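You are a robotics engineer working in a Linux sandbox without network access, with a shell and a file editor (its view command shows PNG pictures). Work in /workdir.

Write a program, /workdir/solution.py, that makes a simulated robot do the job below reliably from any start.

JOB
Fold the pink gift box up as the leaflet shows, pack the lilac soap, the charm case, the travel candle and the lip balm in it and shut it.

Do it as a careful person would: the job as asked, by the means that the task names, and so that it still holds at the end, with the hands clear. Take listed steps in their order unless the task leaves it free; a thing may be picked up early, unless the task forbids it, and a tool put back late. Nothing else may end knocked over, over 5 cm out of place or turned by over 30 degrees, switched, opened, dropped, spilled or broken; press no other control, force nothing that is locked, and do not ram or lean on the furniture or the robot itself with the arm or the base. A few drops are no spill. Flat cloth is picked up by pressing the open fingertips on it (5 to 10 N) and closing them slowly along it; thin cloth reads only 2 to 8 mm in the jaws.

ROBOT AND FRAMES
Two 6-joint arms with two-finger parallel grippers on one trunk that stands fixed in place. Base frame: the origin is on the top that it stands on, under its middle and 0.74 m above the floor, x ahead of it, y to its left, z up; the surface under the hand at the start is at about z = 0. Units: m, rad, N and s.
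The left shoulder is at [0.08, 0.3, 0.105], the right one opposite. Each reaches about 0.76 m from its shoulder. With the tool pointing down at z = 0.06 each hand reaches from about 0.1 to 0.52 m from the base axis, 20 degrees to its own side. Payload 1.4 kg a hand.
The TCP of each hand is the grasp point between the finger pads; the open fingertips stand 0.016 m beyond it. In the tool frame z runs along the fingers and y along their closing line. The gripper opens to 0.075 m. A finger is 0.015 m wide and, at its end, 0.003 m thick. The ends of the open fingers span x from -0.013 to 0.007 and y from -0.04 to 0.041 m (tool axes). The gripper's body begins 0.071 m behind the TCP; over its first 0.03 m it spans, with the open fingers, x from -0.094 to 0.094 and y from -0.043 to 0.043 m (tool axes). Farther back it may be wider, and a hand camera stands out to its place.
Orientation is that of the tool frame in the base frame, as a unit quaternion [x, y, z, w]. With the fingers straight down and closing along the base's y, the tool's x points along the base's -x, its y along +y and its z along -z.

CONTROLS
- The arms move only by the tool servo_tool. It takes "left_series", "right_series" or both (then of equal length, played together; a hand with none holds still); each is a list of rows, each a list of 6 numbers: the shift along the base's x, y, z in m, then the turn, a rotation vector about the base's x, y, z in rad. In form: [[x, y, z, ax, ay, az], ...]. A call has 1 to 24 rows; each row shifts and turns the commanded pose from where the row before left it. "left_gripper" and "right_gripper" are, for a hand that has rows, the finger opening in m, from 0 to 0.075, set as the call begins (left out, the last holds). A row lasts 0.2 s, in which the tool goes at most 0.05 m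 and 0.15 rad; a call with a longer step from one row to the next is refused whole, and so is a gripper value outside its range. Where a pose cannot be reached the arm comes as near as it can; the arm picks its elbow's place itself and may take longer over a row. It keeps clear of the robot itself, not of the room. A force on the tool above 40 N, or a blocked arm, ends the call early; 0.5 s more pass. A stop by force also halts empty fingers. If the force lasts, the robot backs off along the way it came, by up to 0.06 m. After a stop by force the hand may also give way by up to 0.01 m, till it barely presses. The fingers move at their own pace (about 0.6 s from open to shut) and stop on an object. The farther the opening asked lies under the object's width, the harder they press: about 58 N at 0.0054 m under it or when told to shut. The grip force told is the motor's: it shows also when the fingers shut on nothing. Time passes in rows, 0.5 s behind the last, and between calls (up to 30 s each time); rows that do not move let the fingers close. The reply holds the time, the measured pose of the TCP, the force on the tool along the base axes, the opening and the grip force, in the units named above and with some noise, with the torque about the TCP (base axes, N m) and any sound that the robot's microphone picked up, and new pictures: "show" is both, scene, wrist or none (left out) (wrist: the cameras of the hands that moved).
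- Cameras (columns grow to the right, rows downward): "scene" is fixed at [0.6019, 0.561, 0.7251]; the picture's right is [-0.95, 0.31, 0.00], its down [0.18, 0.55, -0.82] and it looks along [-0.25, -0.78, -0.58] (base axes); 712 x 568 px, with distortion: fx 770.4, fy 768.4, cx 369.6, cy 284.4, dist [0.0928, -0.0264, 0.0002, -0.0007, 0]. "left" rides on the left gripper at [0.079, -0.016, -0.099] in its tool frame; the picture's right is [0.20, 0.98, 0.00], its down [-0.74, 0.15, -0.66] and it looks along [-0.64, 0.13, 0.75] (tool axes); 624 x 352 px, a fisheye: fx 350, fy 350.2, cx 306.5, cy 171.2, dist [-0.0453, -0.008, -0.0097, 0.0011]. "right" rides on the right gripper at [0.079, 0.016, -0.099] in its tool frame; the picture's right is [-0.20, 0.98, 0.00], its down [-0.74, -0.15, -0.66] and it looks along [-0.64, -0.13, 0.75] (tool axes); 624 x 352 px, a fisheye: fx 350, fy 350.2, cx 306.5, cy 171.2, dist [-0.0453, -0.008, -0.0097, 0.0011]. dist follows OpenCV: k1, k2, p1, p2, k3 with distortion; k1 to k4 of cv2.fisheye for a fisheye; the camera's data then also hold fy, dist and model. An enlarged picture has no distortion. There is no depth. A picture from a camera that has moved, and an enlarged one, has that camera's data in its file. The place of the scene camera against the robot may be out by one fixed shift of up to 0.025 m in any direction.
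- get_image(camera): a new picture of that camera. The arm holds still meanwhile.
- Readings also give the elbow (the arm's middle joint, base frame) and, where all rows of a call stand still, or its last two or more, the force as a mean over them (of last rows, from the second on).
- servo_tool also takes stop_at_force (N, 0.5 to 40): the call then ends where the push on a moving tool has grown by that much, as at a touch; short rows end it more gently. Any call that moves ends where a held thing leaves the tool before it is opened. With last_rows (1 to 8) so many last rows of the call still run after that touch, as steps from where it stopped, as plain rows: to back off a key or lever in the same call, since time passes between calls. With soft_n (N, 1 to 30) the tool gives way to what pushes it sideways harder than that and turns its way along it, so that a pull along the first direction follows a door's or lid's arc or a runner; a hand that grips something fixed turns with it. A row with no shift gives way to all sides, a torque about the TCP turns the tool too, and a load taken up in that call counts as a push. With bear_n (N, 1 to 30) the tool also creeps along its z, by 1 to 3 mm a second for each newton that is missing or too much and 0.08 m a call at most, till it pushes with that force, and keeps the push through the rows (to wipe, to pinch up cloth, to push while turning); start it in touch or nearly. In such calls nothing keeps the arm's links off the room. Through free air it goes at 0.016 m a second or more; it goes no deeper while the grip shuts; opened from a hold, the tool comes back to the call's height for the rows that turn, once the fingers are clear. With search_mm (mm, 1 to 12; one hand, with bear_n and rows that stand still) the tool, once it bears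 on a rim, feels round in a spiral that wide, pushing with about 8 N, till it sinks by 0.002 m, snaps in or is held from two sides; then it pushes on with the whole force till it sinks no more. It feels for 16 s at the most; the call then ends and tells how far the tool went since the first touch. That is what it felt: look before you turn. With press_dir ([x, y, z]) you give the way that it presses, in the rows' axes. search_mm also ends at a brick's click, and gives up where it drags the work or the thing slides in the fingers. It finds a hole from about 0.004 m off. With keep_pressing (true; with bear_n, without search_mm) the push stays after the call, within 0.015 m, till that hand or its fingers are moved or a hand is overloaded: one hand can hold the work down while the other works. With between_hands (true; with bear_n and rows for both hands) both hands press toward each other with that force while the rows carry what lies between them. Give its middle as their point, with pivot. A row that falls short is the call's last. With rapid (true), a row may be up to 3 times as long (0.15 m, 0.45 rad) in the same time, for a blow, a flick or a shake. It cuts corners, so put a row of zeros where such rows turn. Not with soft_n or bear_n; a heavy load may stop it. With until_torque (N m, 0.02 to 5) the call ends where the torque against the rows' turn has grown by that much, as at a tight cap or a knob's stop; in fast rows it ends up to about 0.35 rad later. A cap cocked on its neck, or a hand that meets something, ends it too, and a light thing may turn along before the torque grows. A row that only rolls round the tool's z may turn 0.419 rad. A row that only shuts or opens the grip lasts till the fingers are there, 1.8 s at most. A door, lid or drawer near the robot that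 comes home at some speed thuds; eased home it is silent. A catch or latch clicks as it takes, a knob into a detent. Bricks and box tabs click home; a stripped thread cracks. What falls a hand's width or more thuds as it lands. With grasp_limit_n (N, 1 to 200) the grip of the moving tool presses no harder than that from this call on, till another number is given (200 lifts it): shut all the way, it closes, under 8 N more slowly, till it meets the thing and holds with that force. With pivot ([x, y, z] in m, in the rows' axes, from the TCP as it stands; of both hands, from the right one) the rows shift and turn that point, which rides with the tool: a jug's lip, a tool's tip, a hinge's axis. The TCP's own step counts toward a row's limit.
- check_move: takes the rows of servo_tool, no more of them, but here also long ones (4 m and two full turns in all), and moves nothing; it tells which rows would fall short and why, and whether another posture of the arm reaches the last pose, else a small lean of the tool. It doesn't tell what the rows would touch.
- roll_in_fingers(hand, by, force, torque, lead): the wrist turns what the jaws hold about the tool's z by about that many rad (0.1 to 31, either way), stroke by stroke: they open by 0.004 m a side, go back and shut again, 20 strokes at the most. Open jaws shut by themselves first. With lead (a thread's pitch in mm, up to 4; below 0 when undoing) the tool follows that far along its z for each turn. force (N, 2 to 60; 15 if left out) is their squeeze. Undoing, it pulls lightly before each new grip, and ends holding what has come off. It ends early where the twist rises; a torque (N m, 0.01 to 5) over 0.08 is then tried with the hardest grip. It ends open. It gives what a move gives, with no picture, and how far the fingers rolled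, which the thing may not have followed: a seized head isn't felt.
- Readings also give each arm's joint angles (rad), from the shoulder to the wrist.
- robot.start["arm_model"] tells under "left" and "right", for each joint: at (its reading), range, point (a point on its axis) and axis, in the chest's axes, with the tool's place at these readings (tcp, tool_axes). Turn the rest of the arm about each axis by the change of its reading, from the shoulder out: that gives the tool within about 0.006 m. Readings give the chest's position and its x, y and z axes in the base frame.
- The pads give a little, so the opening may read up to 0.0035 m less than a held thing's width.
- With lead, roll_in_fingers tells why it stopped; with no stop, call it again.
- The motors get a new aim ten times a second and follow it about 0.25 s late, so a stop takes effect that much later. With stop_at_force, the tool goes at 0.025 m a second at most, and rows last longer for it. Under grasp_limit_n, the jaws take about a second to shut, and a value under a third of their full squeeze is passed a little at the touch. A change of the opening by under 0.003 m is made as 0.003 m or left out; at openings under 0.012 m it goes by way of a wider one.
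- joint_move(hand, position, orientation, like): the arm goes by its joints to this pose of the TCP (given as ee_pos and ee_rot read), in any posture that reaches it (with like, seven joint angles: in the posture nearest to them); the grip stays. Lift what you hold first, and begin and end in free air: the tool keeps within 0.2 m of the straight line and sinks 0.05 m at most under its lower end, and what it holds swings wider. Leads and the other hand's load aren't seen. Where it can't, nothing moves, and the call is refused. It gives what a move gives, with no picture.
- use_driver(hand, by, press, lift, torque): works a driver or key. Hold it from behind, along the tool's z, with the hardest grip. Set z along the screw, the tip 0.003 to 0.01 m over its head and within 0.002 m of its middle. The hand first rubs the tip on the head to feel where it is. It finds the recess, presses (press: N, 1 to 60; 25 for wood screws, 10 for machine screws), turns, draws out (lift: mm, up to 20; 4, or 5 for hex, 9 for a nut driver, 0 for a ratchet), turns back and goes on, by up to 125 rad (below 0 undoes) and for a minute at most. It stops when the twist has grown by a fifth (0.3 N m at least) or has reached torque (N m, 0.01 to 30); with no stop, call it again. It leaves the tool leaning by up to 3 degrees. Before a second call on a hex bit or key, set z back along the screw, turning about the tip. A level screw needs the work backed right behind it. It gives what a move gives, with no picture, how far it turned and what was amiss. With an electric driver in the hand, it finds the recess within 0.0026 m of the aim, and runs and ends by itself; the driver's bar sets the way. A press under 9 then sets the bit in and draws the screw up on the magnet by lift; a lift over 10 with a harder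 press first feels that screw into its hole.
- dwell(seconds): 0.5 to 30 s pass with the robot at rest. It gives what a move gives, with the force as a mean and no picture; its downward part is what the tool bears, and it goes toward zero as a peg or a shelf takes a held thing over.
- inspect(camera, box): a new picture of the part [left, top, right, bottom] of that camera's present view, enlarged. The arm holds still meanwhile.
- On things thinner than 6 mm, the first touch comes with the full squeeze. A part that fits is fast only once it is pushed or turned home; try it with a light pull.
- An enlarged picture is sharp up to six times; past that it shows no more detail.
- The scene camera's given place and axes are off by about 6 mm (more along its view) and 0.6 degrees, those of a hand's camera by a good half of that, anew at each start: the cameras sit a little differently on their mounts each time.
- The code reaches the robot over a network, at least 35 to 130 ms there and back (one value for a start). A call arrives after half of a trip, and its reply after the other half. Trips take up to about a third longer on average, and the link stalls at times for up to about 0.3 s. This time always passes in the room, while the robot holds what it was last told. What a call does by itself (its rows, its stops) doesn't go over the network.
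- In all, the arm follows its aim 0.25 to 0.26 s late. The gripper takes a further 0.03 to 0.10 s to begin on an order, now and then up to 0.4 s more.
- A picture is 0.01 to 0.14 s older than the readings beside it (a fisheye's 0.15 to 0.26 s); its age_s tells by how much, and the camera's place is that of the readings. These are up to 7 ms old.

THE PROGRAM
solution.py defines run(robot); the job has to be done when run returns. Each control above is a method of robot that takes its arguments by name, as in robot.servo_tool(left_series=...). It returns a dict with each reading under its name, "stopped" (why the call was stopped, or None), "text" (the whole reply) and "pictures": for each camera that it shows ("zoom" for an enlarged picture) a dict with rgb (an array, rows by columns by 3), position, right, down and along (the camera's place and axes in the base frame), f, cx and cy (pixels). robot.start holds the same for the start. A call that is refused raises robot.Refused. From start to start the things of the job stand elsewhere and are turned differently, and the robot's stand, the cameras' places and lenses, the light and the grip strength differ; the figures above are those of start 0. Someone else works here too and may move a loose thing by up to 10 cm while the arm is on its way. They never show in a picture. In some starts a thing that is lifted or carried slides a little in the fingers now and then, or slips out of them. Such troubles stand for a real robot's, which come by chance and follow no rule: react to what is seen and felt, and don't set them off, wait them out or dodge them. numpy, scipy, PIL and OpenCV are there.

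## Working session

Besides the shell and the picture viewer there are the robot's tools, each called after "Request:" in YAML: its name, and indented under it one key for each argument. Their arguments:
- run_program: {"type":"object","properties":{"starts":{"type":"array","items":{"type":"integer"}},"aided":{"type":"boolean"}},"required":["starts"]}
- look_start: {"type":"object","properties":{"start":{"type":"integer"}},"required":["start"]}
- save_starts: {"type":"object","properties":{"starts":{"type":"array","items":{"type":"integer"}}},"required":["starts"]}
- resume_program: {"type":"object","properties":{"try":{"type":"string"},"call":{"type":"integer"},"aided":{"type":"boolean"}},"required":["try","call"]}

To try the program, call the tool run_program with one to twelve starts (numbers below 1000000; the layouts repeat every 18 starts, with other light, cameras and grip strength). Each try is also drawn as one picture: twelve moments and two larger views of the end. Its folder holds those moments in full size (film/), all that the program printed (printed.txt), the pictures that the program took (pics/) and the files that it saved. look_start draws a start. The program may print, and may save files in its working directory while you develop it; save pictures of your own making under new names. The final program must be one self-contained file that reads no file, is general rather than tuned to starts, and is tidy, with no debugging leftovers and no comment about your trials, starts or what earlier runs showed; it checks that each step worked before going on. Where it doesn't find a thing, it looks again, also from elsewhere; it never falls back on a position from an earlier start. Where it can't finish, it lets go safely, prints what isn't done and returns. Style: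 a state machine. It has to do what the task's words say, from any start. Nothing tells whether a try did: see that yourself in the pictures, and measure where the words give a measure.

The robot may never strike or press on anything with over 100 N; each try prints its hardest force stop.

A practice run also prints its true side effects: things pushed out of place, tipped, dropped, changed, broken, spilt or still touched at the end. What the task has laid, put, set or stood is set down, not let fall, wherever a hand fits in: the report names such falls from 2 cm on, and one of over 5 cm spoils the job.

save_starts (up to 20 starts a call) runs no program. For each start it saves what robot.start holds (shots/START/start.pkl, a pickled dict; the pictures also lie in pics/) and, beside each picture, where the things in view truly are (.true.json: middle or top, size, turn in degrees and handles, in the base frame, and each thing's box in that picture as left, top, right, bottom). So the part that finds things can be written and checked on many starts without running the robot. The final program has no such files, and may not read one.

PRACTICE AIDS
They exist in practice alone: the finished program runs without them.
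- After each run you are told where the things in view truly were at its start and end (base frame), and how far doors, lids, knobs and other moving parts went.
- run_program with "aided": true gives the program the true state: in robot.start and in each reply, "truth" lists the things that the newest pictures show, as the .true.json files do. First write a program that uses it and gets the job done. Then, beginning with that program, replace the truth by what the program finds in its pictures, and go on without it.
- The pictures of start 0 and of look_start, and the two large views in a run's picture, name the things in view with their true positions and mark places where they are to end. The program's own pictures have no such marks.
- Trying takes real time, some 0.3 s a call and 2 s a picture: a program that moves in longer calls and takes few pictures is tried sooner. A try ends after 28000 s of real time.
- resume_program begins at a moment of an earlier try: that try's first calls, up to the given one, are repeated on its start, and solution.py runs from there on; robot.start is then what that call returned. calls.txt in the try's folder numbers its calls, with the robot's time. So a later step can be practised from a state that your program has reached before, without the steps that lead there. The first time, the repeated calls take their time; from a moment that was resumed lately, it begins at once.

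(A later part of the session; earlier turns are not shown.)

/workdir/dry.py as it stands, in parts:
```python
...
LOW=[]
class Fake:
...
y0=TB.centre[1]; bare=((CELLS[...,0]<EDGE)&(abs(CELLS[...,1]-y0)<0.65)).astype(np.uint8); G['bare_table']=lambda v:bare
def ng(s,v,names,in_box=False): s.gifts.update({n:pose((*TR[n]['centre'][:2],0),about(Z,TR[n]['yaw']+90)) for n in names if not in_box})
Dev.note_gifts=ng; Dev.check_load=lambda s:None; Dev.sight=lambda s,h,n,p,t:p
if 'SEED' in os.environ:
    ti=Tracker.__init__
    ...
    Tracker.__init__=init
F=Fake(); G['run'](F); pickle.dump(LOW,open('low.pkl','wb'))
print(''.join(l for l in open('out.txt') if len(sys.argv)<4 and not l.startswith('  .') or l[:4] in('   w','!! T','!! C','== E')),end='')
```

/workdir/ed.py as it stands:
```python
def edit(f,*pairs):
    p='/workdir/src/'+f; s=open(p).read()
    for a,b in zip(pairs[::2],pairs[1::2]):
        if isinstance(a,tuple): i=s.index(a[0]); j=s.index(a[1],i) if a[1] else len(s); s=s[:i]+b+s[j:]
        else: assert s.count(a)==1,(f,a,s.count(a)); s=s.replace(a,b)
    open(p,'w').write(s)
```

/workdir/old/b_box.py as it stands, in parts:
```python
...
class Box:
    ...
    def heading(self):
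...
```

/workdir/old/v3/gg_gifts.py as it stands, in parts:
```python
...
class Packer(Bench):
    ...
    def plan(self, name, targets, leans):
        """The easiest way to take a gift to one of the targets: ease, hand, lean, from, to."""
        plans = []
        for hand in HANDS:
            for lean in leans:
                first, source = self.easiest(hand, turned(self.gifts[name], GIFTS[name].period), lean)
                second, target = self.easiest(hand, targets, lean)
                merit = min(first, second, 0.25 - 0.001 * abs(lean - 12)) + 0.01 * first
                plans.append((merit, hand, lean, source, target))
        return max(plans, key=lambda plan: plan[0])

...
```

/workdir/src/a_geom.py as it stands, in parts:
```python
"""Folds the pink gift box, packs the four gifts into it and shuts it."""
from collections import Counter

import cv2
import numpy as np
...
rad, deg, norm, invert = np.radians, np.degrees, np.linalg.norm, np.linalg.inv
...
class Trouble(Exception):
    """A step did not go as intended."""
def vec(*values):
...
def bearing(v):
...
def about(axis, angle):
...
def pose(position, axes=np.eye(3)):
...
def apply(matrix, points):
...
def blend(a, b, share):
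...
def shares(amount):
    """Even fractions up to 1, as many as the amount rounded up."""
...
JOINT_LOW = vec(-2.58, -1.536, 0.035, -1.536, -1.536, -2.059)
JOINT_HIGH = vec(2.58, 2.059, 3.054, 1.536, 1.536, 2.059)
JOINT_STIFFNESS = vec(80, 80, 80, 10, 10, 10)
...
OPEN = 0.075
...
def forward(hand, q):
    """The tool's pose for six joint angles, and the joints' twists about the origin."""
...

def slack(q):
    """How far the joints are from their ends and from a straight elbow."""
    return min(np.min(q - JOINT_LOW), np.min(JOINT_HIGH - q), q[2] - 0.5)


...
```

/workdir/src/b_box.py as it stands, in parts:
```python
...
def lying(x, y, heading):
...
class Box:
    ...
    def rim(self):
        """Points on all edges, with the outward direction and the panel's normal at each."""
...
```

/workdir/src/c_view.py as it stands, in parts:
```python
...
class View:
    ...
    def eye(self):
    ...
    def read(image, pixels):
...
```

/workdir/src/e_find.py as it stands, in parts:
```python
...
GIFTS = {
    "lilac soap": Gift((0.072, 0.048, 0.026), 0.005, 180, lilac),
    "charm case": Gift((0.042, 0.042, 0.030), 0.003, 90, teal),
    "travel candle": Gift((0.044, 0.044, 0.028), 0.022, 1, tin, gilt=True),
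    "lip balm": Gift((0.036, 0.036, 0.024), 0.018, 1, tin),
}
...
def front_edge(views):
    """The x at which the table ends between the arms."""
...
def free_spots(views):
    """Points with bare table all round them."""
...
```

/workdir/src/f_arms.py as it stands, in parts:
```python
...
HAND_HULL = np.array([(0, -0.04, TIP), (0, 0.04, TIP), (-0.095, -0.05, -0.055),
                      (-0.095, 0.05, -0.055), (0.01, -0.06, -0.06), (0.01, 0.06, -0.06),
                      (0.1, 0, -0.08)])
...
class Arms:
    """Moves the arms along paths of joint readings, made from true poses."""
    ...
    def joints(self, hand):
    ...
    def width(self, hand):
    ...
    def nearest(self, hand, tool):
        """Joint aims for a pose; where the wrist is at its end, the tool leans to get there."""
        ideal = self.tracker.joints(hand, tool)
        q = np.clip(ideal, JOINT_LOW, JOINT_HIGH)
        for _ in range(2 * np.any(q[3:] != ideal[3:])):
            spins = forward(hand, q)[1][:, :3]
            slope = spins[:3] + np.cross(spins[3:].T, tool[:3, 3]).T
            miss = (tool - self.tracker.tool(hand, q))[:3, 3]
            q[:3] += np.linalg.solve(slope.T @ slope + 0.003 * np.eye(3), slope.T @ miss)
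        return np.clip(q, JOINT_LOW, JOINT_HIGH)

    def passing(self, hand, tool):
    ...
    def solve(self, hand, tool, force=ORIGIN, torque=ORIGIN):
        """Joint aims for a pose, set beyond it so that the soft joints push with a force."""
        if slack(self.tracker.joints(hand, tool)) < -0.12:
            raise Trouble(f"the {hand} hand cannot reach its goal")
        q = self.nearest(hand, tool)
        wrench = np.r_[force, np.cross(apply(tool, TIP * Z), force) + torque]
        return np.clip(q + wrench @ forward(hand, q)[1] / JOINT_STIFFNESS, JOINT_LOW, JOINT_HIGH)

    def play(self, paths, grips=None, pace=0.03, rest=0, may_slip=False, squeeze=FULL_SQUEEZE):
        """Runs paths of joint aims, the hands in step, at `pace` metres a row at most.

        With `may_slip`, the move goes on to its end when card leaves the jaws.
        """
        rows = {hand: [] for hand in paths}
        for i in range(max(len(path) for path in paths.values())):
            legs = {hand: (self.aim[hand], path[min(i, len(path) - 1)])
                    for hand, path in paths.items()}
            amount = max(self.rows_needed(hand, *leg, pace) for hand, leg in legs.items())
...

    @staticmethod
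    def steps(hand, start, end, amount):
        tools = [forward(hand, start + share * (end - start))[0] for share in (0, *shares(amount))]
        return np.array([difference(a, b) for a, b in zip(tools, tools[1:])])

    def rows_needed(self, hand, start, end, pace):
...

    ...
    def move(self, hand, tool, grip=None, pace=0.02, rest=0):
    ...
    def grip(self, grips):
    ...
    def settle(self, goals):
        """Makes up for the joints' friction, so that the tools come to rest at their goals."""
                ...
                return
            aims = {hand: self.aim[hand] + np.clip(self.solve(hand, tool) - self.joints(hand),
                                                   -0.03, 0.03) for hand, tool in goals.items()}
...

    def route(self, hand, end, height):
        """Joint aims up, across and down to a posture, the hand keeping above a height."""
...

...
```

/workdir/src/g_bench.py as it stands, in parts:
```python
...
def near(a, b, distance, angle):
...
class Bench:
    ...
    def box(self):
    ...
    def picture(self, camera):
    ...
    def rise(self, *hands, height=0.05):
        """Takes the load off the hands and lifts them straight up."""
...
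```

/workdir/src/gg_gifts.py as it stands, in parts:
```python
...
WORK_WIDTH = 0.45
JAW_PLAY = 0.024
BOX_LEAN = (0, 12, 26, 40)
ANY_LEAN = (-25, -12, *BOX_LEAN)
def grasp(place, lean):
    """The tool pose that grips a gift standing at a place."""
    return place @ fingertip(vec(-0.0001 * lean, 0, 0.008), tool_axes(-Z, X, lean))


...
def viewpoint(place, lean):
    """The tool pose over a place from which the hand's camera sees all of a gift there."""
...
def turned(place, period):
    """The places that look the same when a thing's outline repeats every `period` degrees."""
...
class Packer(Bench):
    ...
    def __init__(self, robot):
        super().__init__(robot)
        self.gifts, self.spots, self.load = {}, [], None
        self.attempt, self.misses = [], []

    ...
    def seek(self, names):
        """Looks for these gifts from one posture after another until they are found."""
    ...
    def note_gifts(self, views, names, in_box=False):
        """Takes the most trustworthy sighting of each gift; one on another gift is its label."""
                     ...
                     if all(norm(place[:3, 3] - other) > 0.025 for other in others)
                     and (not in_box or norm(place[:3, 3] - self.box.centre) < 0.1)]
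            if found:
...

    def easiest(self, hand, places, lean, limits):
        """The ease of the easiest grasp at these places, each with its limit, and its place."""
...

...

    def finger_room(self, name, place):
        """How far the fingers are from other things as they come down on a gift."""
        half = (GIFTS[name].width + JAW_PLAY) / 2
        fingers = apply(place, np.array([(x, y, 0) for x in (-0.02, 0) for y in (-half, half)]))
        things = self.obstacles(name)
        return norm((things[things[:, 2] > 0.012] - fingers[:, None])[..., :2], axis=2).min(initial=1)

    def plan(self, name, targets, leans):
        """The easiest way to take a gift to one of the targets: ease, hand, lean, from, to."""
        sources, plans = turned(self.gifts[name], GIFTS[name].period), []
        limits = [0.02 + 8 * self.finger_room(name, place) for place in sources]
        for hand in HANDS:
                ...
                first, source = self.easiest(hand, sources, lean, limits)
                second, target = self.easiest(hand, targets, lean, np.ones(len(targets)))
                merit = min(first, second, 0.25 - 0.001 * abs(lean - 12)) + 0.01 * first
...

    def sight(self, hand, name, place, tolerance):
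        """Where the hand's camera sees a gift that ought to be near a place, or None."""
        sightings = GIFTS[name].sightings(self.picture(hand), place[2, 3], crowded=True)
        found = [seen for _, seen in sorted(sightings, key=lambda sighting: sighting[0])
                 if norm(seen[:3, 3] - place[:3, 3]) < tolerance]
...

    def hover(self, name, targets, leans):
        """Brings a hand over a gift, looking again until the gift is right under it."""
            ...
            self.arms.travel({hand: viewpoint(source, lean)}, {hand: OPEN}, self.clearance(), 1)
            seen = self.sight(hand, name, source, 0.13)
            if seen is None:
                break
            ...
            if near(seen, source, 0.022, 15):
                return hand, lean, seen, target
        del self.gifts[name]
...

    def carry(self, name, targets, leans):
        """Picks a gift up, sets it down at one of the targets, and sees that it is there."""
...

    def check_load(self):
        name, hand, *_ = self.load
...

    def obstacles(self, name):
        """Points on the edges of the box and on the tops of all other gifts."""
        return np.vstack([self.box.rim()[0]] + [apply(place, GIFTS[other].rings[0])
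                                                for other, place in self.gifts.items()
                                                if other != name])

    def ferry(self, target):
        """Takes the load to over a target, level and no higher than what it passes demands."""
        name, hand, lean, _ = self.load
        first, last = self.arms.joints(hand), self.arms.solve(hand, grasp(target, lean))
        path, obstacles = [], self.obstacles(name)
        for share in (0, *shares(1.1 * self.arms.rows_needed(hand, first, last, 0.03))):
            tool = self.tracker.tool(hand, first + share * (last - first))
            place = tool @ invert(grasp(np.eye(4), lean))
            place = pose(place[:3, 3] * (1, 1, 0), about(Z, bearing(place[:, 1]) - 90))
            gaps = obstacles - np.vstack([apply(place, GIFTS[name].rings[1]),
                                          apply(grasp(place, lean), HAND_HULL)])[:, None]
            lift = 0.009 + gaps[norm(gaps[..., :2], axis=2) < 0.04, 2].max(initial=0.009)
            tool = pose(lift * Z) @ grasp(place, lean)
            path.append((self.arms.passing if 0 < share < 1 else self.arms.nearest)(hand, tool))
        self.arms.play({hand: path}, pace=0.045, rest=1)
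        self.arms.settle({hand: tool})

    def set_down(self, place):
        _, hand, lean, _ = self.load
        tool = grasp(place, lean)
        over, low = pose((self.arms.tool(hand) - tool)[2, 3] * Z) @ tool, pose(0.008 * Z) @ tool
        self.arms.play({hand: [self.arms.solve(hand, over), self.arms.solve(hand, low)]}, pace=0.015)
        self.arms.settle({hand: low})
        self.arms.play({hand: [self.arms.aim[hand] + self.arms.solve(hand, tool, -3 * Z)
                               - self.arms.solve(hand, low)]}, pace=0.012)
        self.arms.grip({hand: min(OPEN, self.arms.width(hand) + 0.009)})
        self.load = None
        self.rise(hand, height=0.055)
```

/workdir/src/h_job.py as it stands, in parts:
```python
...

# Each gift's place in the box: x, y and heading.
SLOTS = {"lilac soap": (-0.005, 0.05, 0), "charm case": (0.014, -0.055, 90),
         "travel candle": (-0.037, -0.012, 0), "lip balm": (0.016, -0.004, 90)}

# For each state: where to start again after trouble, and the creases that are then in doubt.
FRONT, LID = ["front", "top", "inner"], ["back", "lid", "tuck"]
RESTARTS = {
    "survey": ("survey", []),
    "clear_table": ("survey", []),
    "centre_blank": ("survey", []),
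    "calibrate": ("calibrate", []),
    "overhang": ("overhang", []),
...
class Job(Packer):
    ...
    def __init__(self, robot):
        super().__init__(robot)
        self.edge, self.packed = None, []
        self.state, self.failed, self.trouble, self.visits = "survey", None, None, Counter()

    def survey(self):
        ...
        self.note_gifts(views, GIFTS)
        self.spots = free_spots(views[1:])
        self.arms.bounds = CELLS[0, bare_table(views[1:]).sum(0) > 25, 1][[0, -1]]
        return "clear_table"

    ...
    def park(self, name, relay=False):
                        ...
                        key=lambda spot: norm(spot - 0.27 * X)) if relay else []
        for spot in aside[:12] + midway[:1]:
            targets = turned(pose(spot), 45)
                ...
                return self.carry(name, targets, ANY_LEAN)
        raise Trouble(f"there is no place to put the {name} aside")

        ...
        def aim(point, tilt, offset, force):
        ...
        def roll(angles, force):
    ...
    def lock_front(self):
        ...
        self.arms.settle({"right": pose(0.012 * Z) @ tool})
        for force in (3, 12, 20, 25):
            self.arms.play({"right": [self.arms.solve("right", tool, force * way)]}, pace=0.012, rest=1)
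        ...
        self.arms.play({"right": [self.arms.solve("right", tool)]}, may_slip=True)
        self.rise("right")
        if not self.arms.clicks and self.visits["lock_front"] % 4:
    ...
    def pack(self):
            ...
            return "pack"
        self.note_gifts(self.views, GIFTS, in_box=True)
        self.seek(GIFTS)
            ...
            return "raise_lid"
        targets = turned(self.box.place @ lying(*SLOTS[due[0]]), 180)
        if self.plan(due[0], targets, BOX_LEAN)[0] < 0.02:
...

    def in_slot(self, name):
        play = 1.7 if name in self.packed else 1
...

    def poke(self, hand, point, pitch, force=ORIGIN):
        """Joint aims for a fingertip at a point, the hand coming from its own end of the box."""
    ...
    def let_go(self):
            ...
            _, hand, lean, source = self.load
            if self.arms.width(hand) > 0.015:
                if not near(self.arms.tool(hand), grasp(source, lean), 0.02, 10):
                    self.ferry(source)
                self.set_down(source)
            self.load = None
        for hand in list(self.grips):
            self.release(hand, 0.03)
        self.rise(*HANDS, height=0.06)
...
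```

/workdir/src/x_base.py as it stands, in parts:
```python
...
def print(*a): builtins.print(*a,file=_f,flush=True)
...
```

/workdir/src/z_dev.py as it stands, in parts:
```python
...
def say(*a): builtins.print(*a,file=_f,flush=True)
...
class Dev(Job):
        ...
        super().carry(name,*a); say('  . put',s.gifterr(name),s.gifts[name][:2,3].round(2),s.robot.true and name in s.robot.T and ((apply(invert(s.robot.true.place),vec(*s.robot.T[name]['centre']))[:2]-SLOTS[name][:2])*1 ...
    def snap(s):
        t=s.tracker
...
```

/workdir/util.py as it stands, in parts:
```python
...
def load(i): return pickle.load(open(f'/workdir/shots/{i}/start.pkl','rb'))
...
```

```bash
cd /workdir && python3 - <<'E'
from ed import edit
edit('f_arms.py','''    def route(self, hand, end, height):''','''    def lower(self, hand, tool):
        """Lowers the tool over a pose until it rests on something; gives its height over it."""
        start, lag = (self.tool(hand) - tool)[2, 3], 0
        for share, force in ((0.65, 0), (0.2, 0), (0, 5)):
            self.play({hand: [self.solve(hand, pose(share * start * Z) @ tool, -force * Z) + lag]},
                      pace=0.015)
            height = (self.tool(hand) - tool)[2, 3]
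            lag = np.clip(self.aim[hand] - self.joints(hand), -0.01, 0.01)
            if height > share * start + 0.012:
                break
        self.play({hand: [self.joints(hand)]})
        return height

    def route(self, hand, end, height):''',
'''            legs = {hand: (self.aim[hand], path[min(i, len(path) - 1)])
''','''            legs = {hand: (self.aim[hand], bounded(path[min(i, len(path) - 1)]))
''',
'        q = np.clip(ideal, JOINT_LOW, JOINT_HIGH)\n','        q = bounded(ideal)\n',
'        return np.clip(q, JOINT_LOW, JOINT_HIGH)\n','        return bounded(q)\n',
'        return np.clip(q + wrench @ forward(hand, q)[1] / JOINT_STIFFNESS, JOINT_LOW, JOINT_HIGH)','        return q + wrench @ forward(hand, q)[1] / JOINT_STIFFNESS',
('            aims = {hand: self.aim[hand] + np.clip','\n    def lower'),'''            self.play({hand: [self.aim[hand] + np.clip(self.solve(hand, tool) - self.joints(hand),
                                                       -0.03, 0.03)]
                       for hand, tool in goals.items()})
''')
edit('a_geom.py','def slack(q):','''def bounded(q):
    return np.clip(q, JOINT_LOW, JOINT_HIGH)


def slack(q):''')
edit('gg_gifts.py','JAW_PLAY = 0.024\n','GRIP_HEIGHT = 0.007\nHEADROOM = 0.022\n',
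'vec(-0.0001 * lean, 0, 0.008)','vec(-0.0001 * lean, 0, GRIP_HEIGHT)',
'''        self.gifts, self.spots, self.load = {}, [], None
''','''        self.gifts, self.spots, self.edge, self.load = {}, [], None, None
''',
('    def finger_room','    def plan('),'''    def finger_room(self, name, place):
        """How far other things are from the two sides by which a gift is gripped."""
        half = GIFTS[name].width / 2
        sides = apply(place, np.array([(x, y, 0) for x in (-0.012, 0) for y in (-half, half)]))
        things = self.obstacles(name)
        return norm((things[things[:, 2] > 0.012] - sides[:, None])[..., :2], axis=2).min(initial=1)

''',
'limits = [0.02 + 8 * self.finger_room(name, place) for place in sources]','limits = [0.02 + 5 * self.finger_room(name, place) for place in sources]',
('    def sight(','        found = [seen'),'''    @staticmethod
    def sight(view, name, place, tolerance):
        """Where a picture shows a gift that ought to be near a place, or None."""
        sightings = GIFTS[name].sightings(view, place[2, 3], crowded=True)
''',
'''            seen = self.sight(hand, name, source, 0.13)
''','''            view = self.picture(hand)
            seen = self.sight(view, name, source, 0.13)
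''',
'return hand, lean, seen, target','return view, lean, seen, target',
('    def carry(','    def check_load'),'''    def pick(self, view, name, lean, source):
        """Feels for the ground beside a gift, which tells how far off it was seen, and grips it."""
        hand, gift, tool = view.name, GIFTS[name], grasp(source, lean)
        play = np.clip(self.finger_room(name, source) - 0.002, 0.01, 0.024)
        self.arms.move(hand, pose(0.045 * Z) @ tool, gift.width + play)
        level = self.arms.lower(hand, pose(-GRIP_HEIGHT * Z) @ tool)
        if level > 0.016:
            raise Trouble(f"the fingers do not get down beside the {name}")
        ray = apply(source, 0.7 * gift.height * Z) - view.eye
        source = pose(level * ray / ray[2]) @ source
        self.arms.move(hand, grasp(source, lean))
        self.arms.settle({hand: grasp(source, lean)})
        self.arms.grip({hand: 0})
        self.load = name, hand, lean, source
        del self.gifts[name]
        self.check_load()

    def carry(self, name, targets, leans):
        """Picks a gift up, sets it down at one of the targets, and sees that it is there."""
        view, lean, source, target = self.hover(name, targets, leans)
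        hand = view.name
        self.pick(view, name, lean, source)
        self.ferry(target)
        self.check_load()
        if self.arms.lower(hand, grasp(target, lean)) > HEADROOM:
            raise Trouble(f"something lies where the {name} is to go")
        self.unload()
        self.arms.move(hand, viewpoint(target, lean), OPEN, rest=2)
        seen = self.sight(self.picture(hand), name, target, 0.03)
        if seen is None:
            raise Trouble(f"the {name} is not where it was put")
        self.gifts[name] = seen

''',
('    def obstacles(',''),'''    def obstacles(self, name):
        """Points on the edges of the box and on the tops of all other gifts."""
        rings = [apply(place, GIFTS[other].rings[0])
                 for other, place in self.gifts.items() if other != name]
        return np.vstack([self.box.rim()[0]] + [part for ring in rings
                                                for part in np.linspace(ring, np.roll(ring, 1, 0), 6)])

    def ferry(self, target):
        """Takes the load to over a target: level, over the table, and low where nothing stands."""
        name, hand, lean, source = self.load
        first, last = self.arms.joints(hand), self.arms.solve(hand, grasp(target, lean))
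        path, obstacles = [], self.obstacles(name)
        for share in (0, *shares(1.1 * self.arms.rows_needed(hand, first, last, 0.03))):
            tool = self.tracker.tool(hand, first + share * (last - first))
            place = tool @ invert(grasp(np.eye(4), lean))
            x = min(place[0, 3], max(self.edge - 0.04, blend(source, target, share)[0, 3]))
            place = pose((x, place[1, 3], 0), about(Z, bearing(place[:, 1]) - 90))
            gaps = obstacles - np.vstack([apply(place, GIFTS[name].rings[1]),
                                          apply(grasp(place, lean), HAND_HULL)])[:, None]
            floor = (1 - share) * source[2, 3] - 0.005
            lift = HEADROOM + gaps[norm(gaps[..., :2], axis=2) < 0.04, 2].max(initial=floor)
            tool = pose(lift * Z) @ grasp(place, lean)
            path.append((self.arms.passing if 0 < share < 1 else self.arms.nearest)(hand, tool))
        self.arms.play({hand: path}, pace=0.045, rest=1)

    def unload(self):
        name, hand, *_ = self.load
        self.load = None
        self.arms.grip({hand: min(OPEN, max(self.arms.width(hand), GIFTS[name].width) + 0.01)})
        self.rise(hand, height=0.055)


''')
edit('h_job.py',
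('# Each gift\'s place','# For each state'),'''# Each gift's place in the box: x, y and heading.
SLOTS = {"lilac soap": (-0.005, 0.05, 0), "charm case": (0.015, -0.054, 90),
         "travel candle": (-0.035, -0.01, 0), "lip balm": (0.019, -0.0035, 90)}

# Corners of the floor that the lid's flaps leave free, and of each gift's share of it.
FLOOR = (-0.066, -0.083), (0.046, 0.082)
ZONES = {"lilac soap": ((-0.06, 0.016), (0.046, 0.082)),
         "charm case": ((-0.016, -0.083), (0.046, -0.025)),
         "travel candle": ((-0.066, -0.045), (-0.005, 0.02)), "lip balm": FLOOR}

''',
'        self.edge, self.packed = None, []\n','        self.packed = []\n',
'        self.spots = free_spots(views[1:])\n','        self.spots, self.edge = free_spots(views[1:]), front_edge(views[1:])\n',
('        for spot in aside[:12]','        raise Trouble(f"there is no place'),'''        for spot in aside[:20] + midway[:1]:
            hand = "left" if spot[1] > 0 else "right"
            targets = [place for place in turned(pose(spot), 45) if abs(spot[1]) < WORK_WIDTH
                       or self.easiest(hand, turned(place, GIFTS[name].period), 26)[0] > 0.1]
            if targets and self.plan(name, targets, ANY_LEAN)[0] > 0.01:
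                return self.carry(name, targets, ANY_LEAN)
''',
('        self.note_gifts(self.views, GIFTS, in_box=True)','        targets = turned(self.box.place @ lying(*SLOTS'),'''        self.gifts = {name: place for name, place in self.gifts.items() if not self.by_box(place)}
        self.note_gifts(self.views, GIFTS, in_box=True)
        self.seek(GIFTS)
        if all(self.lies_in(name, FLOOR) for name in GIFTS):
            self.packed = list(GIFTS)
            return "raise_lid"
        self.packed = [name for name in GIFTS if self.lies_in(name, ZONES[name])]
        due = [name for name in GIFTS if name not in self.packed]
''',
('    def in_slot','    def poke'),'''    def lies_in(self, name, zone):
        outline = apply(invert(self.box.place) @ self.gifts[name], GIFTS[name].rings[1])[:, :2]
        excess = max((zone[0] - outline).max(), (outline - zone[1]).max())
        return excess < (0.003 if name in self.packed else 0)

''',
('''            if self.arms.width(hand) > 0.015:''','        for hand in list(self.grips)'),'''            if self.arms.width(hand) > 0.015:
                if not near(self.arms.tool(hand), grasp(source, lean), 0.02, 10):
                    self.ferry(source)
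                self.arms.lower(hand, grasp(source, lean))
                self.unload()
            self.load = None
''')
edit('gg_gifts.py','''(not in_box or norm(place[:3, 3] - self.box.centre) < 0.1)]''','''(not in_box or self.by_box(place))]''',
'    def easiest(self, hand, places, lean, limits):','''    def by_box(self, place):
        return norm(place[:3, 3] - self.box.centre) < 0.1

    def easiest(self, hand, places, lean, limits=repeat(1)):''',
'self.easiest(hand, targets, lean, np.ones(len(targets)))','self.easiest(hand, targets, lean)')
edit('a_geom.py','from collections import Counter\n','from collections import Counter\nfrom itertools import repeat\n')
s=open('dry.py').read().replace('Dev.sight=lambda s,h,n,p,t:p','Dev.sight=lambda s,h,n,p,t:p\n_l=Arms.lower; Arms.lower=lambda s,h,t:_l(s,h,t)*0'); open('dry.py','w').write(s)
E
./mkdev troubles=4 >/dev/null; nproc; for l in 0 1 3 5 6 7 8 9 10 11 12 13 14 15 16 17; do echo "L$l $(SEED=$l python3 dry.py $l 0.38 q 2>&1 | cut -c1-200)"; done
```

```text
2
L0 Not done: the box is not shut. Stopped at 'pack' (no progress). Gifts not packed: lilac soap, charm case, travel candle, lip balm.
   warn ['fold_side', 'guide'] {('tight', 'right'): array([ 0.96,  0.76,  1.41,  1.54, -0.72,  0.91])}
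== END pack 1101 t2019 (261,-298,2) h-5 
L1 Not done: the box is not shut. Stopped at 'pack' (no progress). Gifts not packed: lilac soap, charm case, travel candle, lip balm.
   warn ['fold_side', 'guide'] {('tight', 'left'): array([-0.97,  0.76,  1.39,  1.54,  0.71, -0.94])}
== END pack 1048 t1971 (237,-318,2) h-15 
L3 Not done: the box is not shut. Stopped at 'pack' (no progress). Gifts not packed: lilac soap, charm case, travel candle, lip balm.
   warn ['pack', 'carry', 'carry', 'ferry'] {('body', 'cam'): 0.004}
   warn ['pack', 'carry', 'carry', 'ferry'] {('body', 'cam'): 0.004}
   warn ['pack', 'carry', 'carry', 'ferry'] {('body', 'cam'): 0.004}
   warn ['pack', 'carry', 'carry', 'ferry'] {('body', 'cam'): 0.004}
   warn ['pack', 'carry', 'carry', 'ferry'] {('body', 'cam'): 0.004}
   warn ['pack', 'carry', 'carry', 'ferry'] {('body', 'cam'): 0.004}
   warn ['pack', 'carry', 'carry', 'ferry'] {('body', 'cam'): 0.004}
   warn ['pack', 'carry', 'carry', 'ferry'] {('body', 'cam'): 0.004}
   warn ['pack', 'carry', 'carry', 'ferry'] {('body', 'cam'): 0.004}
   warn ['pack', 'carry', 'carry', 'ferry'] {('body', 'cam'): 0.004}
   warn ['pack', 'carry', 'carry', 'ferry'] {('body', 'cam'): 0.004}
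   warn ['pack', 'carry', 'carry', 'ferry'] {('body', 'cam'): 0.004}
   warn ['pack', 'carry', 'carry', 'ferry'] {('body', 'cam'): 0.004}
   warn ['pack', 'carry', 'carry', 'ferry'] {('body', 'cam'): 0.004}
   warn ['pack', 'carry', 'carry', 'ferry'] {('body', 'cam'): 0.004}
   warn ['pack', 'carry', 'carry', 'ferry'] {('body', 'cam'): 0.004}
   warn ['pack', 'carry', 'carry', 'ferry'] {('body', 'cam'): 0.004}
   warn ['pack', 'carry', 'carry', 'ferry'] {('body', 'cam'): 0.004}
   warn ['pack', 'carry', 'carry', 'ferry'] {('body', 'cam'): 0.004}
   warn ['pack', 'carry', 'carry', 'ferry'] {('body', 'cam'): 0.004}
   warn ['pack', 'carry', 'carry', 'ferry'] {('body', 'cam'): 0.004}
   warn ['pack', 'carry', 'carry', 'ferry'] {('body', 'cam'): 0.004}
   warn ['pack', 'carry', 'carry', 'ferry'] {('body', 'cam'): 0.004}
   warn ['pack', 'carry', 'carry', 'ferry'] {('body', 'cam'): 0.004}
   warn ['pack', 'carry', 'carry', 'ferry'] {('body', 'cam'): 0.004}
   warn ['pack', 'carry', 'carry', 'ferry'] {('body', 'cam'): 0.004}
== END pack 1110 t1970 (201,117,2) h-5 
L5 Not done: the box is not shut. Stopped at 'pack' (no progress). Gifts not packed: lilac soap, charm case, travel candle, lip balm.
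== END pack 1065 t1796 (322,240,2) h26 
L6 Not done: the box is not shut. Stopped at 'pack' (no progress). Gifts not packed: lilac soap, charm case, travel candle, lip balm.
== END pack 1101 t2015 (252,-288,2) h26 
L7 Not done: the box is not shut. Stopped at 'pack' (no progress). Gifts not packed: lilac soap, charm case, travel candle, lip balm.
== END pack 1045 t1932 (265,-342,2) h-24 
L8 Not done: the box is not shut. Stopped at 'pack' (no progress). Gifts not packed: lilac soap, charm case, travel candle, lip balm.
   warn ['clear_table', 'park', 'carry', 'carry', 'pick', '<lambda>', 'lower'] {('right', 'room'): 0.003}
   warn ['clear_table', 'park', 'carry', 'carry', 'pick', '<lambda>', 'lower'] {('right', 'room'): 0.003}
   warn ['fold_wing', 'slide_on', 'travel'] {('low', 'left'): -0.017}
   warn ['fold_wing', 'slide_on'] {('low', 'left'): -0.017}
== END pack 1048 t1946 (298,-316,2) h4 
L9 Not done: the box is not shut. Stopped at 'pack' (no progress). Gifts not packed: lilac soap, charm case, travel candle, lip balm.
== END pack 1100 t2063 (259,-220,2) h-33 
L10 Not done: the box is not shut. Stopped at 'pack' (no progress). Gifts not packed: lilac soap, charm case, travel candle, lip balm.
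   warn ['pack', 'look', 'pose_arms'] {('tight', 'right'): array([ 1.19,  0.65,  0.93,  1.54,  0.02, -0.41])}
   warn ['pack', 'look', 'pose_arms'] {('tight', 'right'): array([ 1.19,  0.65,  0.93,  1.54,  0.02, -0.41])}
   warn ['pack', 'look', 'pose_arms'] {('tight', 'right'): array([ 1.19,  0.65,  0.93,  1.54,  0.02, -0.41])}
   warn ['pack', 'look', 'pose_arms'] {('tight', 'right'): array([ 1.19,  0.65,  0.93,  1.54,  0.02, -0.41])}
   warn ['pack', 'look', 'pose_arms'] {('tight', 'right'): array([ 1.19,  0.65,  0.93,  1.54,  0.02, -0.41])}
   warn ['pack', 'look', 'pose_arms'] {('tight', 'right'): array([ 1.19,  0.65,  0.93,  1.54,  0.02, -0.41])}
   warn ['pack', 'look', 'pose_arms'] {('tight', 'right'): array([ 1.19,  0.65,  0.93,  1.54,  0.02, -0.41])}
   warn ['pack', 'look', 'pose_arms'] {('tight', 'right'): array([ 1.19,  0.65,  0.93,  1.54,  0.02, -0.41])}
   warn ['pack', 'look', 'pose_arms'] {('tight', 'right'): array([ 1.19,  0.65,  0.93,  1.54,  0.02, -0.41])}
   warn ['pack', 'look', 'pose_arms'] {('tight', 'right'): array([ 1.19,  0.65,  0.93,  1.54,  0.02, -0.41])}
   warn ['pack', 'look', 'pose_arms'] {('tight', 'right'): array([ 1.19,  0.65,  0.93,  1.54,  0.02, -0.41])}
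   warn ['pack', 'look', 'pose_arms'] {('tight', 'right'): array([ 1.19,  0.65,  0.93,  1.54,  0.02, -0.41])}
   warn ['pack', 'look', 'pose_arms'] {('tight', 'right'): array([ 1.19,  0.65,  0.93,  1.54,  0.02, -0.41])}
   warn ['pack', 'look', 'pose_arms'] {('tight', 'right'): array([ 1.19,  0.65,  0.93,  1.54,  0.02, -0.41])}
   warn ['pack', 'look', 'pose_arms'] {('tight', 'right'): array([ 1.19,  0.65,  0.93,  1.54,  0.02, -0.41])}
   warn ['pack', 'look', 'pose_arms'] {('tight', 'right'): array([ 1.19,  0.65,  0.93,  1.54,  0.02, -0.41])}
   warn ['pack', 'look', 'pose_arms'] {('tight', 'right'): array([ 1.19,  0.65,  0.93,  1.54,  0.02, -0.41])}
   warn ['pack', 'look', 'pose_arms'] {('tight', 'right'): array([ 1.19,  0.65,  0.93,  1.54,  0.02, -0.41])}
   warn ['pack', 'look', 'pose_arms'] {('tight', 'right'): array([ 1.19,  0.65,  0.93,  1.54,  0.02, -0.41])}
   warn ['pack', 'look', 'pose_arms'] {('tight', 'right'): array([ 1.19,  0.65,  0.93,  1.54,  0.02, -0.41])}
   warn ['pack', 'look', 'pose_arms'] {('tight', 'right'): array([ 1.19,  0.65,  0.93,  1.54,  0.02, -0.41])}
   warn ['pack', 'look', 'pose_arms'] {('tight', 'right'): array([ 1.19,  0.65,  0.93,  1.54,  0.02, -0.41])}
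   warn ['pack', 'look', 'pose_arms'] {('tight', 'right'): array([ 1.19,  0.65,  0.93,  1.54,  0.02, -0.41])}
   warn ['pack', 'look', 'pose_arms'] {('tight', 'right'): array([ 1.19,  0.65,  0.93,  1.54,  0.02, -0.41])}
   warn ['pack', 'look', 'pose_arms'] {('tight', 'right'): array([ 1.19,  0.65,  0.93,  1.54,  0.02, -0.41])}
   warn ['pack', 'look', 'pose_arms'] {('tight', 'right'): array([ 1.19,  0.65,  0.93,  1.54,  0.02, -0.41])}
   warn ['pack', 'look', 'pose_arms'] {('tight', 'right'): array([ 1.19,  0.65,  0.93,  1.54,  0.02, -0.41])}
== END pack 1119 t2089 (210,-174,2) h-16 
L11 Not done: the box is not shut. Stopped at 'pack' (no progress). Gifts not packed: lilac soap, charm case, travel candle, lip balm.
   warn ['fold_side', 'guide'] {('tight', 'right'): array([ 0.96,  0.74,  1.4 ,  1.54, -0.79,  0.92])}
== END pack 1047 t1770 (256,297,2) h28 
L12 Not done: the box is not shut. Stopped at 'pack' (no progress). Gifts not packed: lilac soap, charm case, travel candle, lip balm.
== END pack 1074 t1874 (247,280,2) h26 
L13 Not done: the box is not shut. Stopped at 'pack' (no progress). Gifts not packed: lilac soap, charm case, travel candle, lip balm.
== END pack 1119 t2002 (268,-167,2) h13 
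L14 Not done: the box is not shut. Stopped at 'pack' (no progress). Gifts not packed: lilac soap, charm case, travel candle, lip balm.
   warn ['fold_side', 'guide'] {('tight', 'left'): array([-0.98,  0.71,  1.5 ,  1.54,  0.75, -0.98])}
   warn ['fold_wing', 'slide_on', 'travel'] {('low', 'left'): -0.018}
   warn ['fold_wing', 'slide_on'] {('low', 'left'): -0.022}
   warn ['fold_wing', 'clamp'] {('low', 'left'): -0.016}
== END pack 1099 t2022 (262,-300,2) h15 
L15 Not done: the box is not shut. Stopped at 'pack' (no progress). Gifts not packed: lilac soap, charm case, travel candle, lip balm.
   warn ['overhang', 'drag', 'travel'] {('left', 'room'): -0.002}
   warn ['overhang', 'drag'] {('left', 'room'): -0.013}
   warn ['pack', 'carry', 'carry', 'ferry'] {('body', 'cam'): 0.006, ('tight', 'left'): array([-1.36,  0.97,  0.47,  1.43,  0.63, -1.14])}
   warn ['pack', 'carry', 'carry', 'ferry'] {('body', 'cam'): 0.006, ('tight', 'left'): array([-1.36,  0.97,  0.47,  1.43,  0.63, -1.14])}
   warn ['pack', 'carry', 'carry', 'ferry'] {('body', 'cam'): 0.006, ('tight', 'left'): array([-1.36,  0.97,  0.47,  1.43,  0.63, -1.14])}
   warn ['pack', 'carry', 'carry', 'ferry'] {('body', 'cam'): 0.006, ('tight', 'left'): array([-1.36,  0.97,  0.47,  1.43,  0.63, -1.14])}
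   warn ['pack', 'carry', 'carry', 'ferry'] {('body', 'cam'): 0.006, ('tight', 'left'): array([-1.36,  0.97,  0.47,  1.43,  0.63, -1.14])}
   warn ['pack', 'carry', 'carry', 'ferry'] {('body', 'cam'): 0.006, ('tight', 'left'): array([-1.36,  0.97,  0.47,  1.43,  0.63, -1.14])}
   warn ['pack', 'carry', 'carry', 'ferry'] {('body', 'cam'): 0.006, ('tight', 'left'): array([-1.36,  0.97,  0.47,  1.43,  0.63, -1.14])}
   warn ['pack', 'carry', 'carry', 'ferry'] {('body', 'cam'): 0.006, ('tight', 'left'): array([-1.36,  0.97,  0.47,  1.43,  0.63, -1.14])}
   warn ['pack', 'carry', 'carry', 'ferry'] {('body', 'cam'): 0.006, ('tight', 'left'): array([-1.36,  0.97,  0.47,  1.43,  0.63, -1.14])}
   warn ['pack', 'carry', 'carry', 'ferry'] {('body', 'cam'): 0.006, ('tight', 'left'): array([-1.36,  0.97,  0.47,  1.43,  0.63, -1.14])}
   warn ['pack', 'carry', 'carry', 'ferry'] {('body', 'cam'): 0.006, ('tight', 'left'): array([-1.36,  0.97,  0.47,  1.43,  0.63, -1.14])}
   warn ['pack', 'carry', 'carry', 'ferry'] {('body', 'cam'): 0.006, ('tight', 'left'): array([-1.36,  0.97,  0.47,  1.43,  0.63, -1.14])}
   warn ['pack', 'carry', 'carry', 'ferry'] {('body', 'cam'): 0.006, ('tight', 'left'): array([-1.36,  0.97,  0.47,  1.43,  0.63, -1.14])}
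   warn ['pack', 'carry', 'carry', 'ferry'] {('body', 'cam'): 0.006, ('tight', 'left'): array([-1.36,  0.97,  0.47,  1.43,  0.63, -1.14])}
   warn ['pack', 'carry', 'carry', 'ferry'] {('body', 'cam'): 0.006, ('tight', 'left'): array([-1.36,  0.97,  0.47,  1.43,  0.63, -1.14])}
   warn ['pack', 'carry', 'carry', 'ferry'] {('body', 'cam'): 0.006, ('tight', 'left'): array([-1.36,  0.97,  0.47,  1.43,  0.63, -1.14])}
   warn ['pack', 'carry', 'carry', 'ferry'] {('body', 'cam'): 0.006, ('tight', 'left'): array([-1.36,  0.97,  0.47,  1.43,  0.63, -1.14])}
   warn ['pack', 'carry', 'carry', 'ferry'] {('body', 'cam'): 0.006, ('tight', 'left'): array([-1.36,  0.97,  0.47,  1.43,  0.63, -1.14])}
   warn ['pack', 'carry', 'carry', 'ferry'] {('body', 'cam'): 0.006, ('tight', 'left'): array([-1.36,  0.97,  0.47,  1.43,  0.63, -1.14])}
   warn ['pack', 'carry', 'carry', 'ferry'] {('body', 'cam'): 0.006, ('tight', 'left'): array([-1.36,  0.97,  0.47,  1.43,  0.63, -1.14])}
   warn ['pack', 'carry', 'carry', 'ferry'] {('body', 'cam'): 0.006, ('tight', 'left'): array([-1.36,  0.97,  0.47,  1.43,  0.63, -1.14])}
   warn ['pack', 'carry', 'carry', 'ferry'] {('body', 'cam'): 0.006, ('tight', 'left'): array([-1.36,  0.97,  0.47,  1.43,  0.63, -1.14])}
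   warn ['pack', 'carry', 'carry', 'ferry'] {('body', 'cam'): 0.006, ('tight', 'left'): array([-1.36,  0.97,  0.47,  1.43,  0.63, -1.14])}
   warn ['pack', 'carry', 'carry', 'ferry'] {('body', 'cam'): 0.006, ('tight', 'left'): array([-1.36,  0.97,  0.47,  1.43,  0.63, -1.14])}
   warn ['pack', 'carry', 'carry', 'ferry'] {('body', 'cam'): 0.006, ('tight', 'left'): array([-1.36,  0.97,  0.47,  1.43,  0.63, -1.14])}
   warn ['pack', 'carry', 'carry', 'ferry'] {('body', 'cam'): 0.006, ('tight', 'left'): array([-1.36,  0.97,  0.47,  1.43,  0.63, -1.14])}
== END pack 1108 t1961 (198,74,2) h1 
L16 Not done: the box is not shut. Stopped at 'pack' (no progress). Gifts not packed: lilac soap, charm case, travel candle, lip balm.
   warn ['overhang', 'drag'] {('left', 'room'): -0.003}
== END pack 1146 t2013 (178,80,2) h176 
L17 Not done: the box is not shut. Stopped at 'pack' (no progress). Gifts not packed: lilac soap, charm case, travel candle, lip balm.
   warn ['fold_side', 'guide'] {('tight', 'left'): array([-0.98,  0.76,  1.4 ,  1.54,  0.8 , -0.91])}
   warn ['fold_wing', 'slide_on', 'travel'] {('low', 'left'): -0.013}
   warn ['fold_wing', 'slide_on'] {('low', 'left'): -0.014}
== END pack 1146 t2043 (226,-205,2) h-25 
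```

```bash
cd /workdir && python3 - <<'E'
s=open('dry.py').read()
s=s.replace("for n in names if not in_box})","for n in names if not in_box}); s.gifts.update(PUT)\nPUT={}; _c=Dev.carry\ndef cc(s,n,*a): _c(s,n,*a); PUT[n]=s.gifts[n]\nDev.carry=cc")
s=s.replace("print(''.join(l for l in open('out.txt') if","print(''.join(l for l in dict.fromkeys(open('out.txt')) if")
s=s.replace("F=Fake(); G['run'](F)","""if 'FERRY' in os.environ:
    _fe=Dev.ferry
    def fe(s,t):
        n,h,l,so=s.load; k=len(LOW); _fe(s,t); print(n,h,l,so[:2,3].round(2),round(bearing(so[:,0])),'->',t[:2,3].round(2),round(bearing(t[:,0])),' '.join('%d,%d,%d'%tuple(s.tracker.tool(h,q)[:3,3]*100) for _,q,_ in LOW[k::3]))
    Dev.ferry=fe
F=Fake(); G['run'](F)""")
open('dry.py','w').write(s)
E
for l in 3 15; do FERRY=1 SEED=$l python3 dry.py $l 0.38 q 2>&1 | cut -c1-220; done
```

```text
lilac soap left 26 [ 0.2 -0.2] 120 -> [0.22 0.55] -90 19,-19,3 26,-15,7 33,-10,7 33,-5,7 33,1,4 33,8,4 33,15,4 33,21,4 33,28,5 33,34,6 33,40,6 33,45,6 33,48,3 29,52,3 24,54,3
charm case left 12 [ 0.27 -0.08] 136 -> [0.12 0.52] -45 27,-7,4 32,-2,4 33,4,4 33,10,4 33,18,4 33,24,4 33,31,6 33,37,6 33,42,6 30,46,3 25,49,6 20,51,6 15,52,6 12,52,3
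travel candle left 12 [0.21 0.44] -87 -> [0.3  0.48] -135 20,44,3 24,45,6 28,46,6
lip balm left 12 [0.31 0.37] 120 -> [0.2  0.65] 180 30,37,3 31,43,6 29,50,6 26,57,6 21,63,6
lilac soap left 12 [0.22 0.55] -90 -> [0.22 0.08] 95 22,54,3 27,49,6 31,43,6 33,36,3 33,29,3 33,23,6 30,18,8 27,12,8 22,7,8
charm case left 12 [0.12 0.52] -45 -> [0.32 0.1 ] -175 12,52,3 18,51,3 24,48,6 29,43,6 33,37,3 33,30,3 33,23,3 33,17,8 32,10,8
travel candle left 12 [0.3  0.48] -135 -> [0.28 0.05] 95 29,47,3 33,41,3 33,34,3 33,26,3 33,21,8 33,14,8 30,7,8
lip balm left 12 [0.2  0.65] 180 -> [0.27 0.1 ] -175 19,64,3 25,59,3 30,53,3 33,46,3 33,39,3 33,32,3 33,25,3 33,21,8 30,15,8 26,10,8
   warn ['raise_lid'] {('low', 'right'): -0.021}
== END done 422 t788 (201,117,2) h-5 
lilac soap left 40 [ 0.24 -0.2 ] 170 -> [0.22 0.55] -90 22,-19,4 27,-16,6 33,-12,5 33,-6,5 33,0,4 33,7,4 33,14,4 33,21,6 33,28,6 33,34,6 33,40,3 33,45,3 33,49,3 29,52,3 24,53,4
charm case right 40 [ 0.2  -0.11] -79 -> [ 0.22 -0.48] 90 19,-11,4 22,-15,3 24,-19,3 27,-23,3 29,-27,3 30,-31,3 27,-35,3 25,-39,3 23,-44,3 22,-46,3
travel candle left 12 [0.37 0.26] 164 -> [0.12 0.52] -45 36,26,3 33,32,3 32,38,3 29,42,6 25,46,6 20,49,6 16,51,6 12,52,3
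lip balm left 12 [0.21 0.45] -95 -> [0.3  0.48] -135 20,44,3 25,46,6 29,47,6
lilac soap left 12 [0.22 0.55] -90 -> [0.22 0.08] 95 22,54,3 27,49,6 31,43,6 33,36,3 33,29,3 33,23,6 30,18,8 27,12,8 22,7,8
charm case right 40 [ 0.22 -0.48] 90 -> [0.32 0.1 ] -175 22,-46,3 26,-45,3 31,-42,3 33,-38,3 33,-33,3 33,-29,7 33,-24,10 33,-17,12 33,-11,12 33,-4,11 33,2,9 33,8,8
travel candle left 12 [0.12 0.52] -75 -> [0.28 0.05] 95 12,52,3 18,50,3 23,47,6 28,43,6 31,38,6 33,31,3 33,24,3 33,19,8 32,12,8 28,5,8
lip balm left 12 [0.3  0.48] -135 -> [0.27 0.1 ] -175 29,47,3 33,40,3 33,32,3 33,24,3 32,19,8 28,12,8
   warn ['overhang', 'drag', 'travel'] {('left', 'room'): -0.002}
   warn ['overhang', 'drag'] {('left', 'room'): -0.013}
   warn ['raise_lid'] {('low', 'right'): -0.016}
== END done 421 t777 (198,74,2) h1 
```

```bash
cd /workdir && python3 - <<'E'
from ed import edit
edit('h_job.py',
('        for force in (3, 12, 20, 25):','        self.rise("right")'),'''
        def press(force):
            self.arms.play({"right": [self.arms.solve("right", tool, force * way)]},
                           pace=0.012, rest=1, may_slip=True)

        for force in (3, 12, 20, 25):
            press(force)
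        # The pads hold the inner wall back, so they let go of it while it is being pressed.
        self.arms.play({"left": [self.arms.joints("left")]}, {"left": 0.0135}, rest=4, may_slip=True)
        self.arms.grip({"left": 0.02 if self.arms.clicks else 0})
        press(29)
        press(0)
''')
edit('z_dev.py',"    def snap(s):","""    def pick(s,view,name,lean,source):
        super().pick(view,name,lean,source); say('  . pick',view.name[0],lean,'level %.0f'%(s.load[3][2,3]*1e3))
    def snap(s):""")
E
./mkdev troubles=4 >/dev/null; for l in 0 8 10 14 16; do echo "L$l $(SEED=$l python3 dry.py $l 0.38 q 2>&1 | cut -c1-200)"; done; mkdir -p old/v5; cp src/*.py old/v5
```

```text
L0    warn ['fold_side', 'guide'] {('tight', 'right'): array([ 0.96,  0.76,  1.41,  1.54, -0.72,  0.91])}
== END done 393 t762 (261,-298,2) h-5 
L8    warn ['clear_table', 'park', 'cc', 'carry', 'carry', 'pick', 'pick', '<lambda>', 'lower'] {('right', 'room'): 0.003}
   warn ['fold_wing', 'slide_on', 'travel'] {('low', 'left'): -0.017}
   warn ['fold_wing', 'slide_on'] {('low', 'left'): -0.017}
   warn ['raise_lid', 'lead'] {('left', 'room'): 0.002}
== END done 393 t775 (298,-316,2) h4 
L10    warn ['pack', 'look', 'pose_arms'] {('tight', 'right'): array([ 1.19,  0.65,  0.93,  1.54,  0.02, -0.41])}
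== END done 411 t790 (210,-174,2) h-16 
L14    warn ['fold_side', 'guide'] {('tight', 'left'): array([-0.98,  0.71,  1.5 ,  1.54,  0.75, -0.98])}
   warn ['fold_wing', 'slide_on', 'travel'] {('low', 'left'): -0.018}
   warn ['fold_wing', 'slide_on'] {('low', 'left'): -0.022}
   warn ['fold_wing', 'clamp'] {('low', 'left'): -0.016}
   warn ['raise_lid', 'lead'] {('left', 'room'): 0.002}
   warn ['raise_lid', 'lead'] {('left', 'room'): -0.002}
== END done 392 t764 (262,-300,2) h15 
L16    warn ['overhang', 'drag'] {('left', 'room'): -0.003}
   warn ['raise_lid'] {('low', 'right'): -0.013}
== END done 434 t822 (178,80,2) h176 
```

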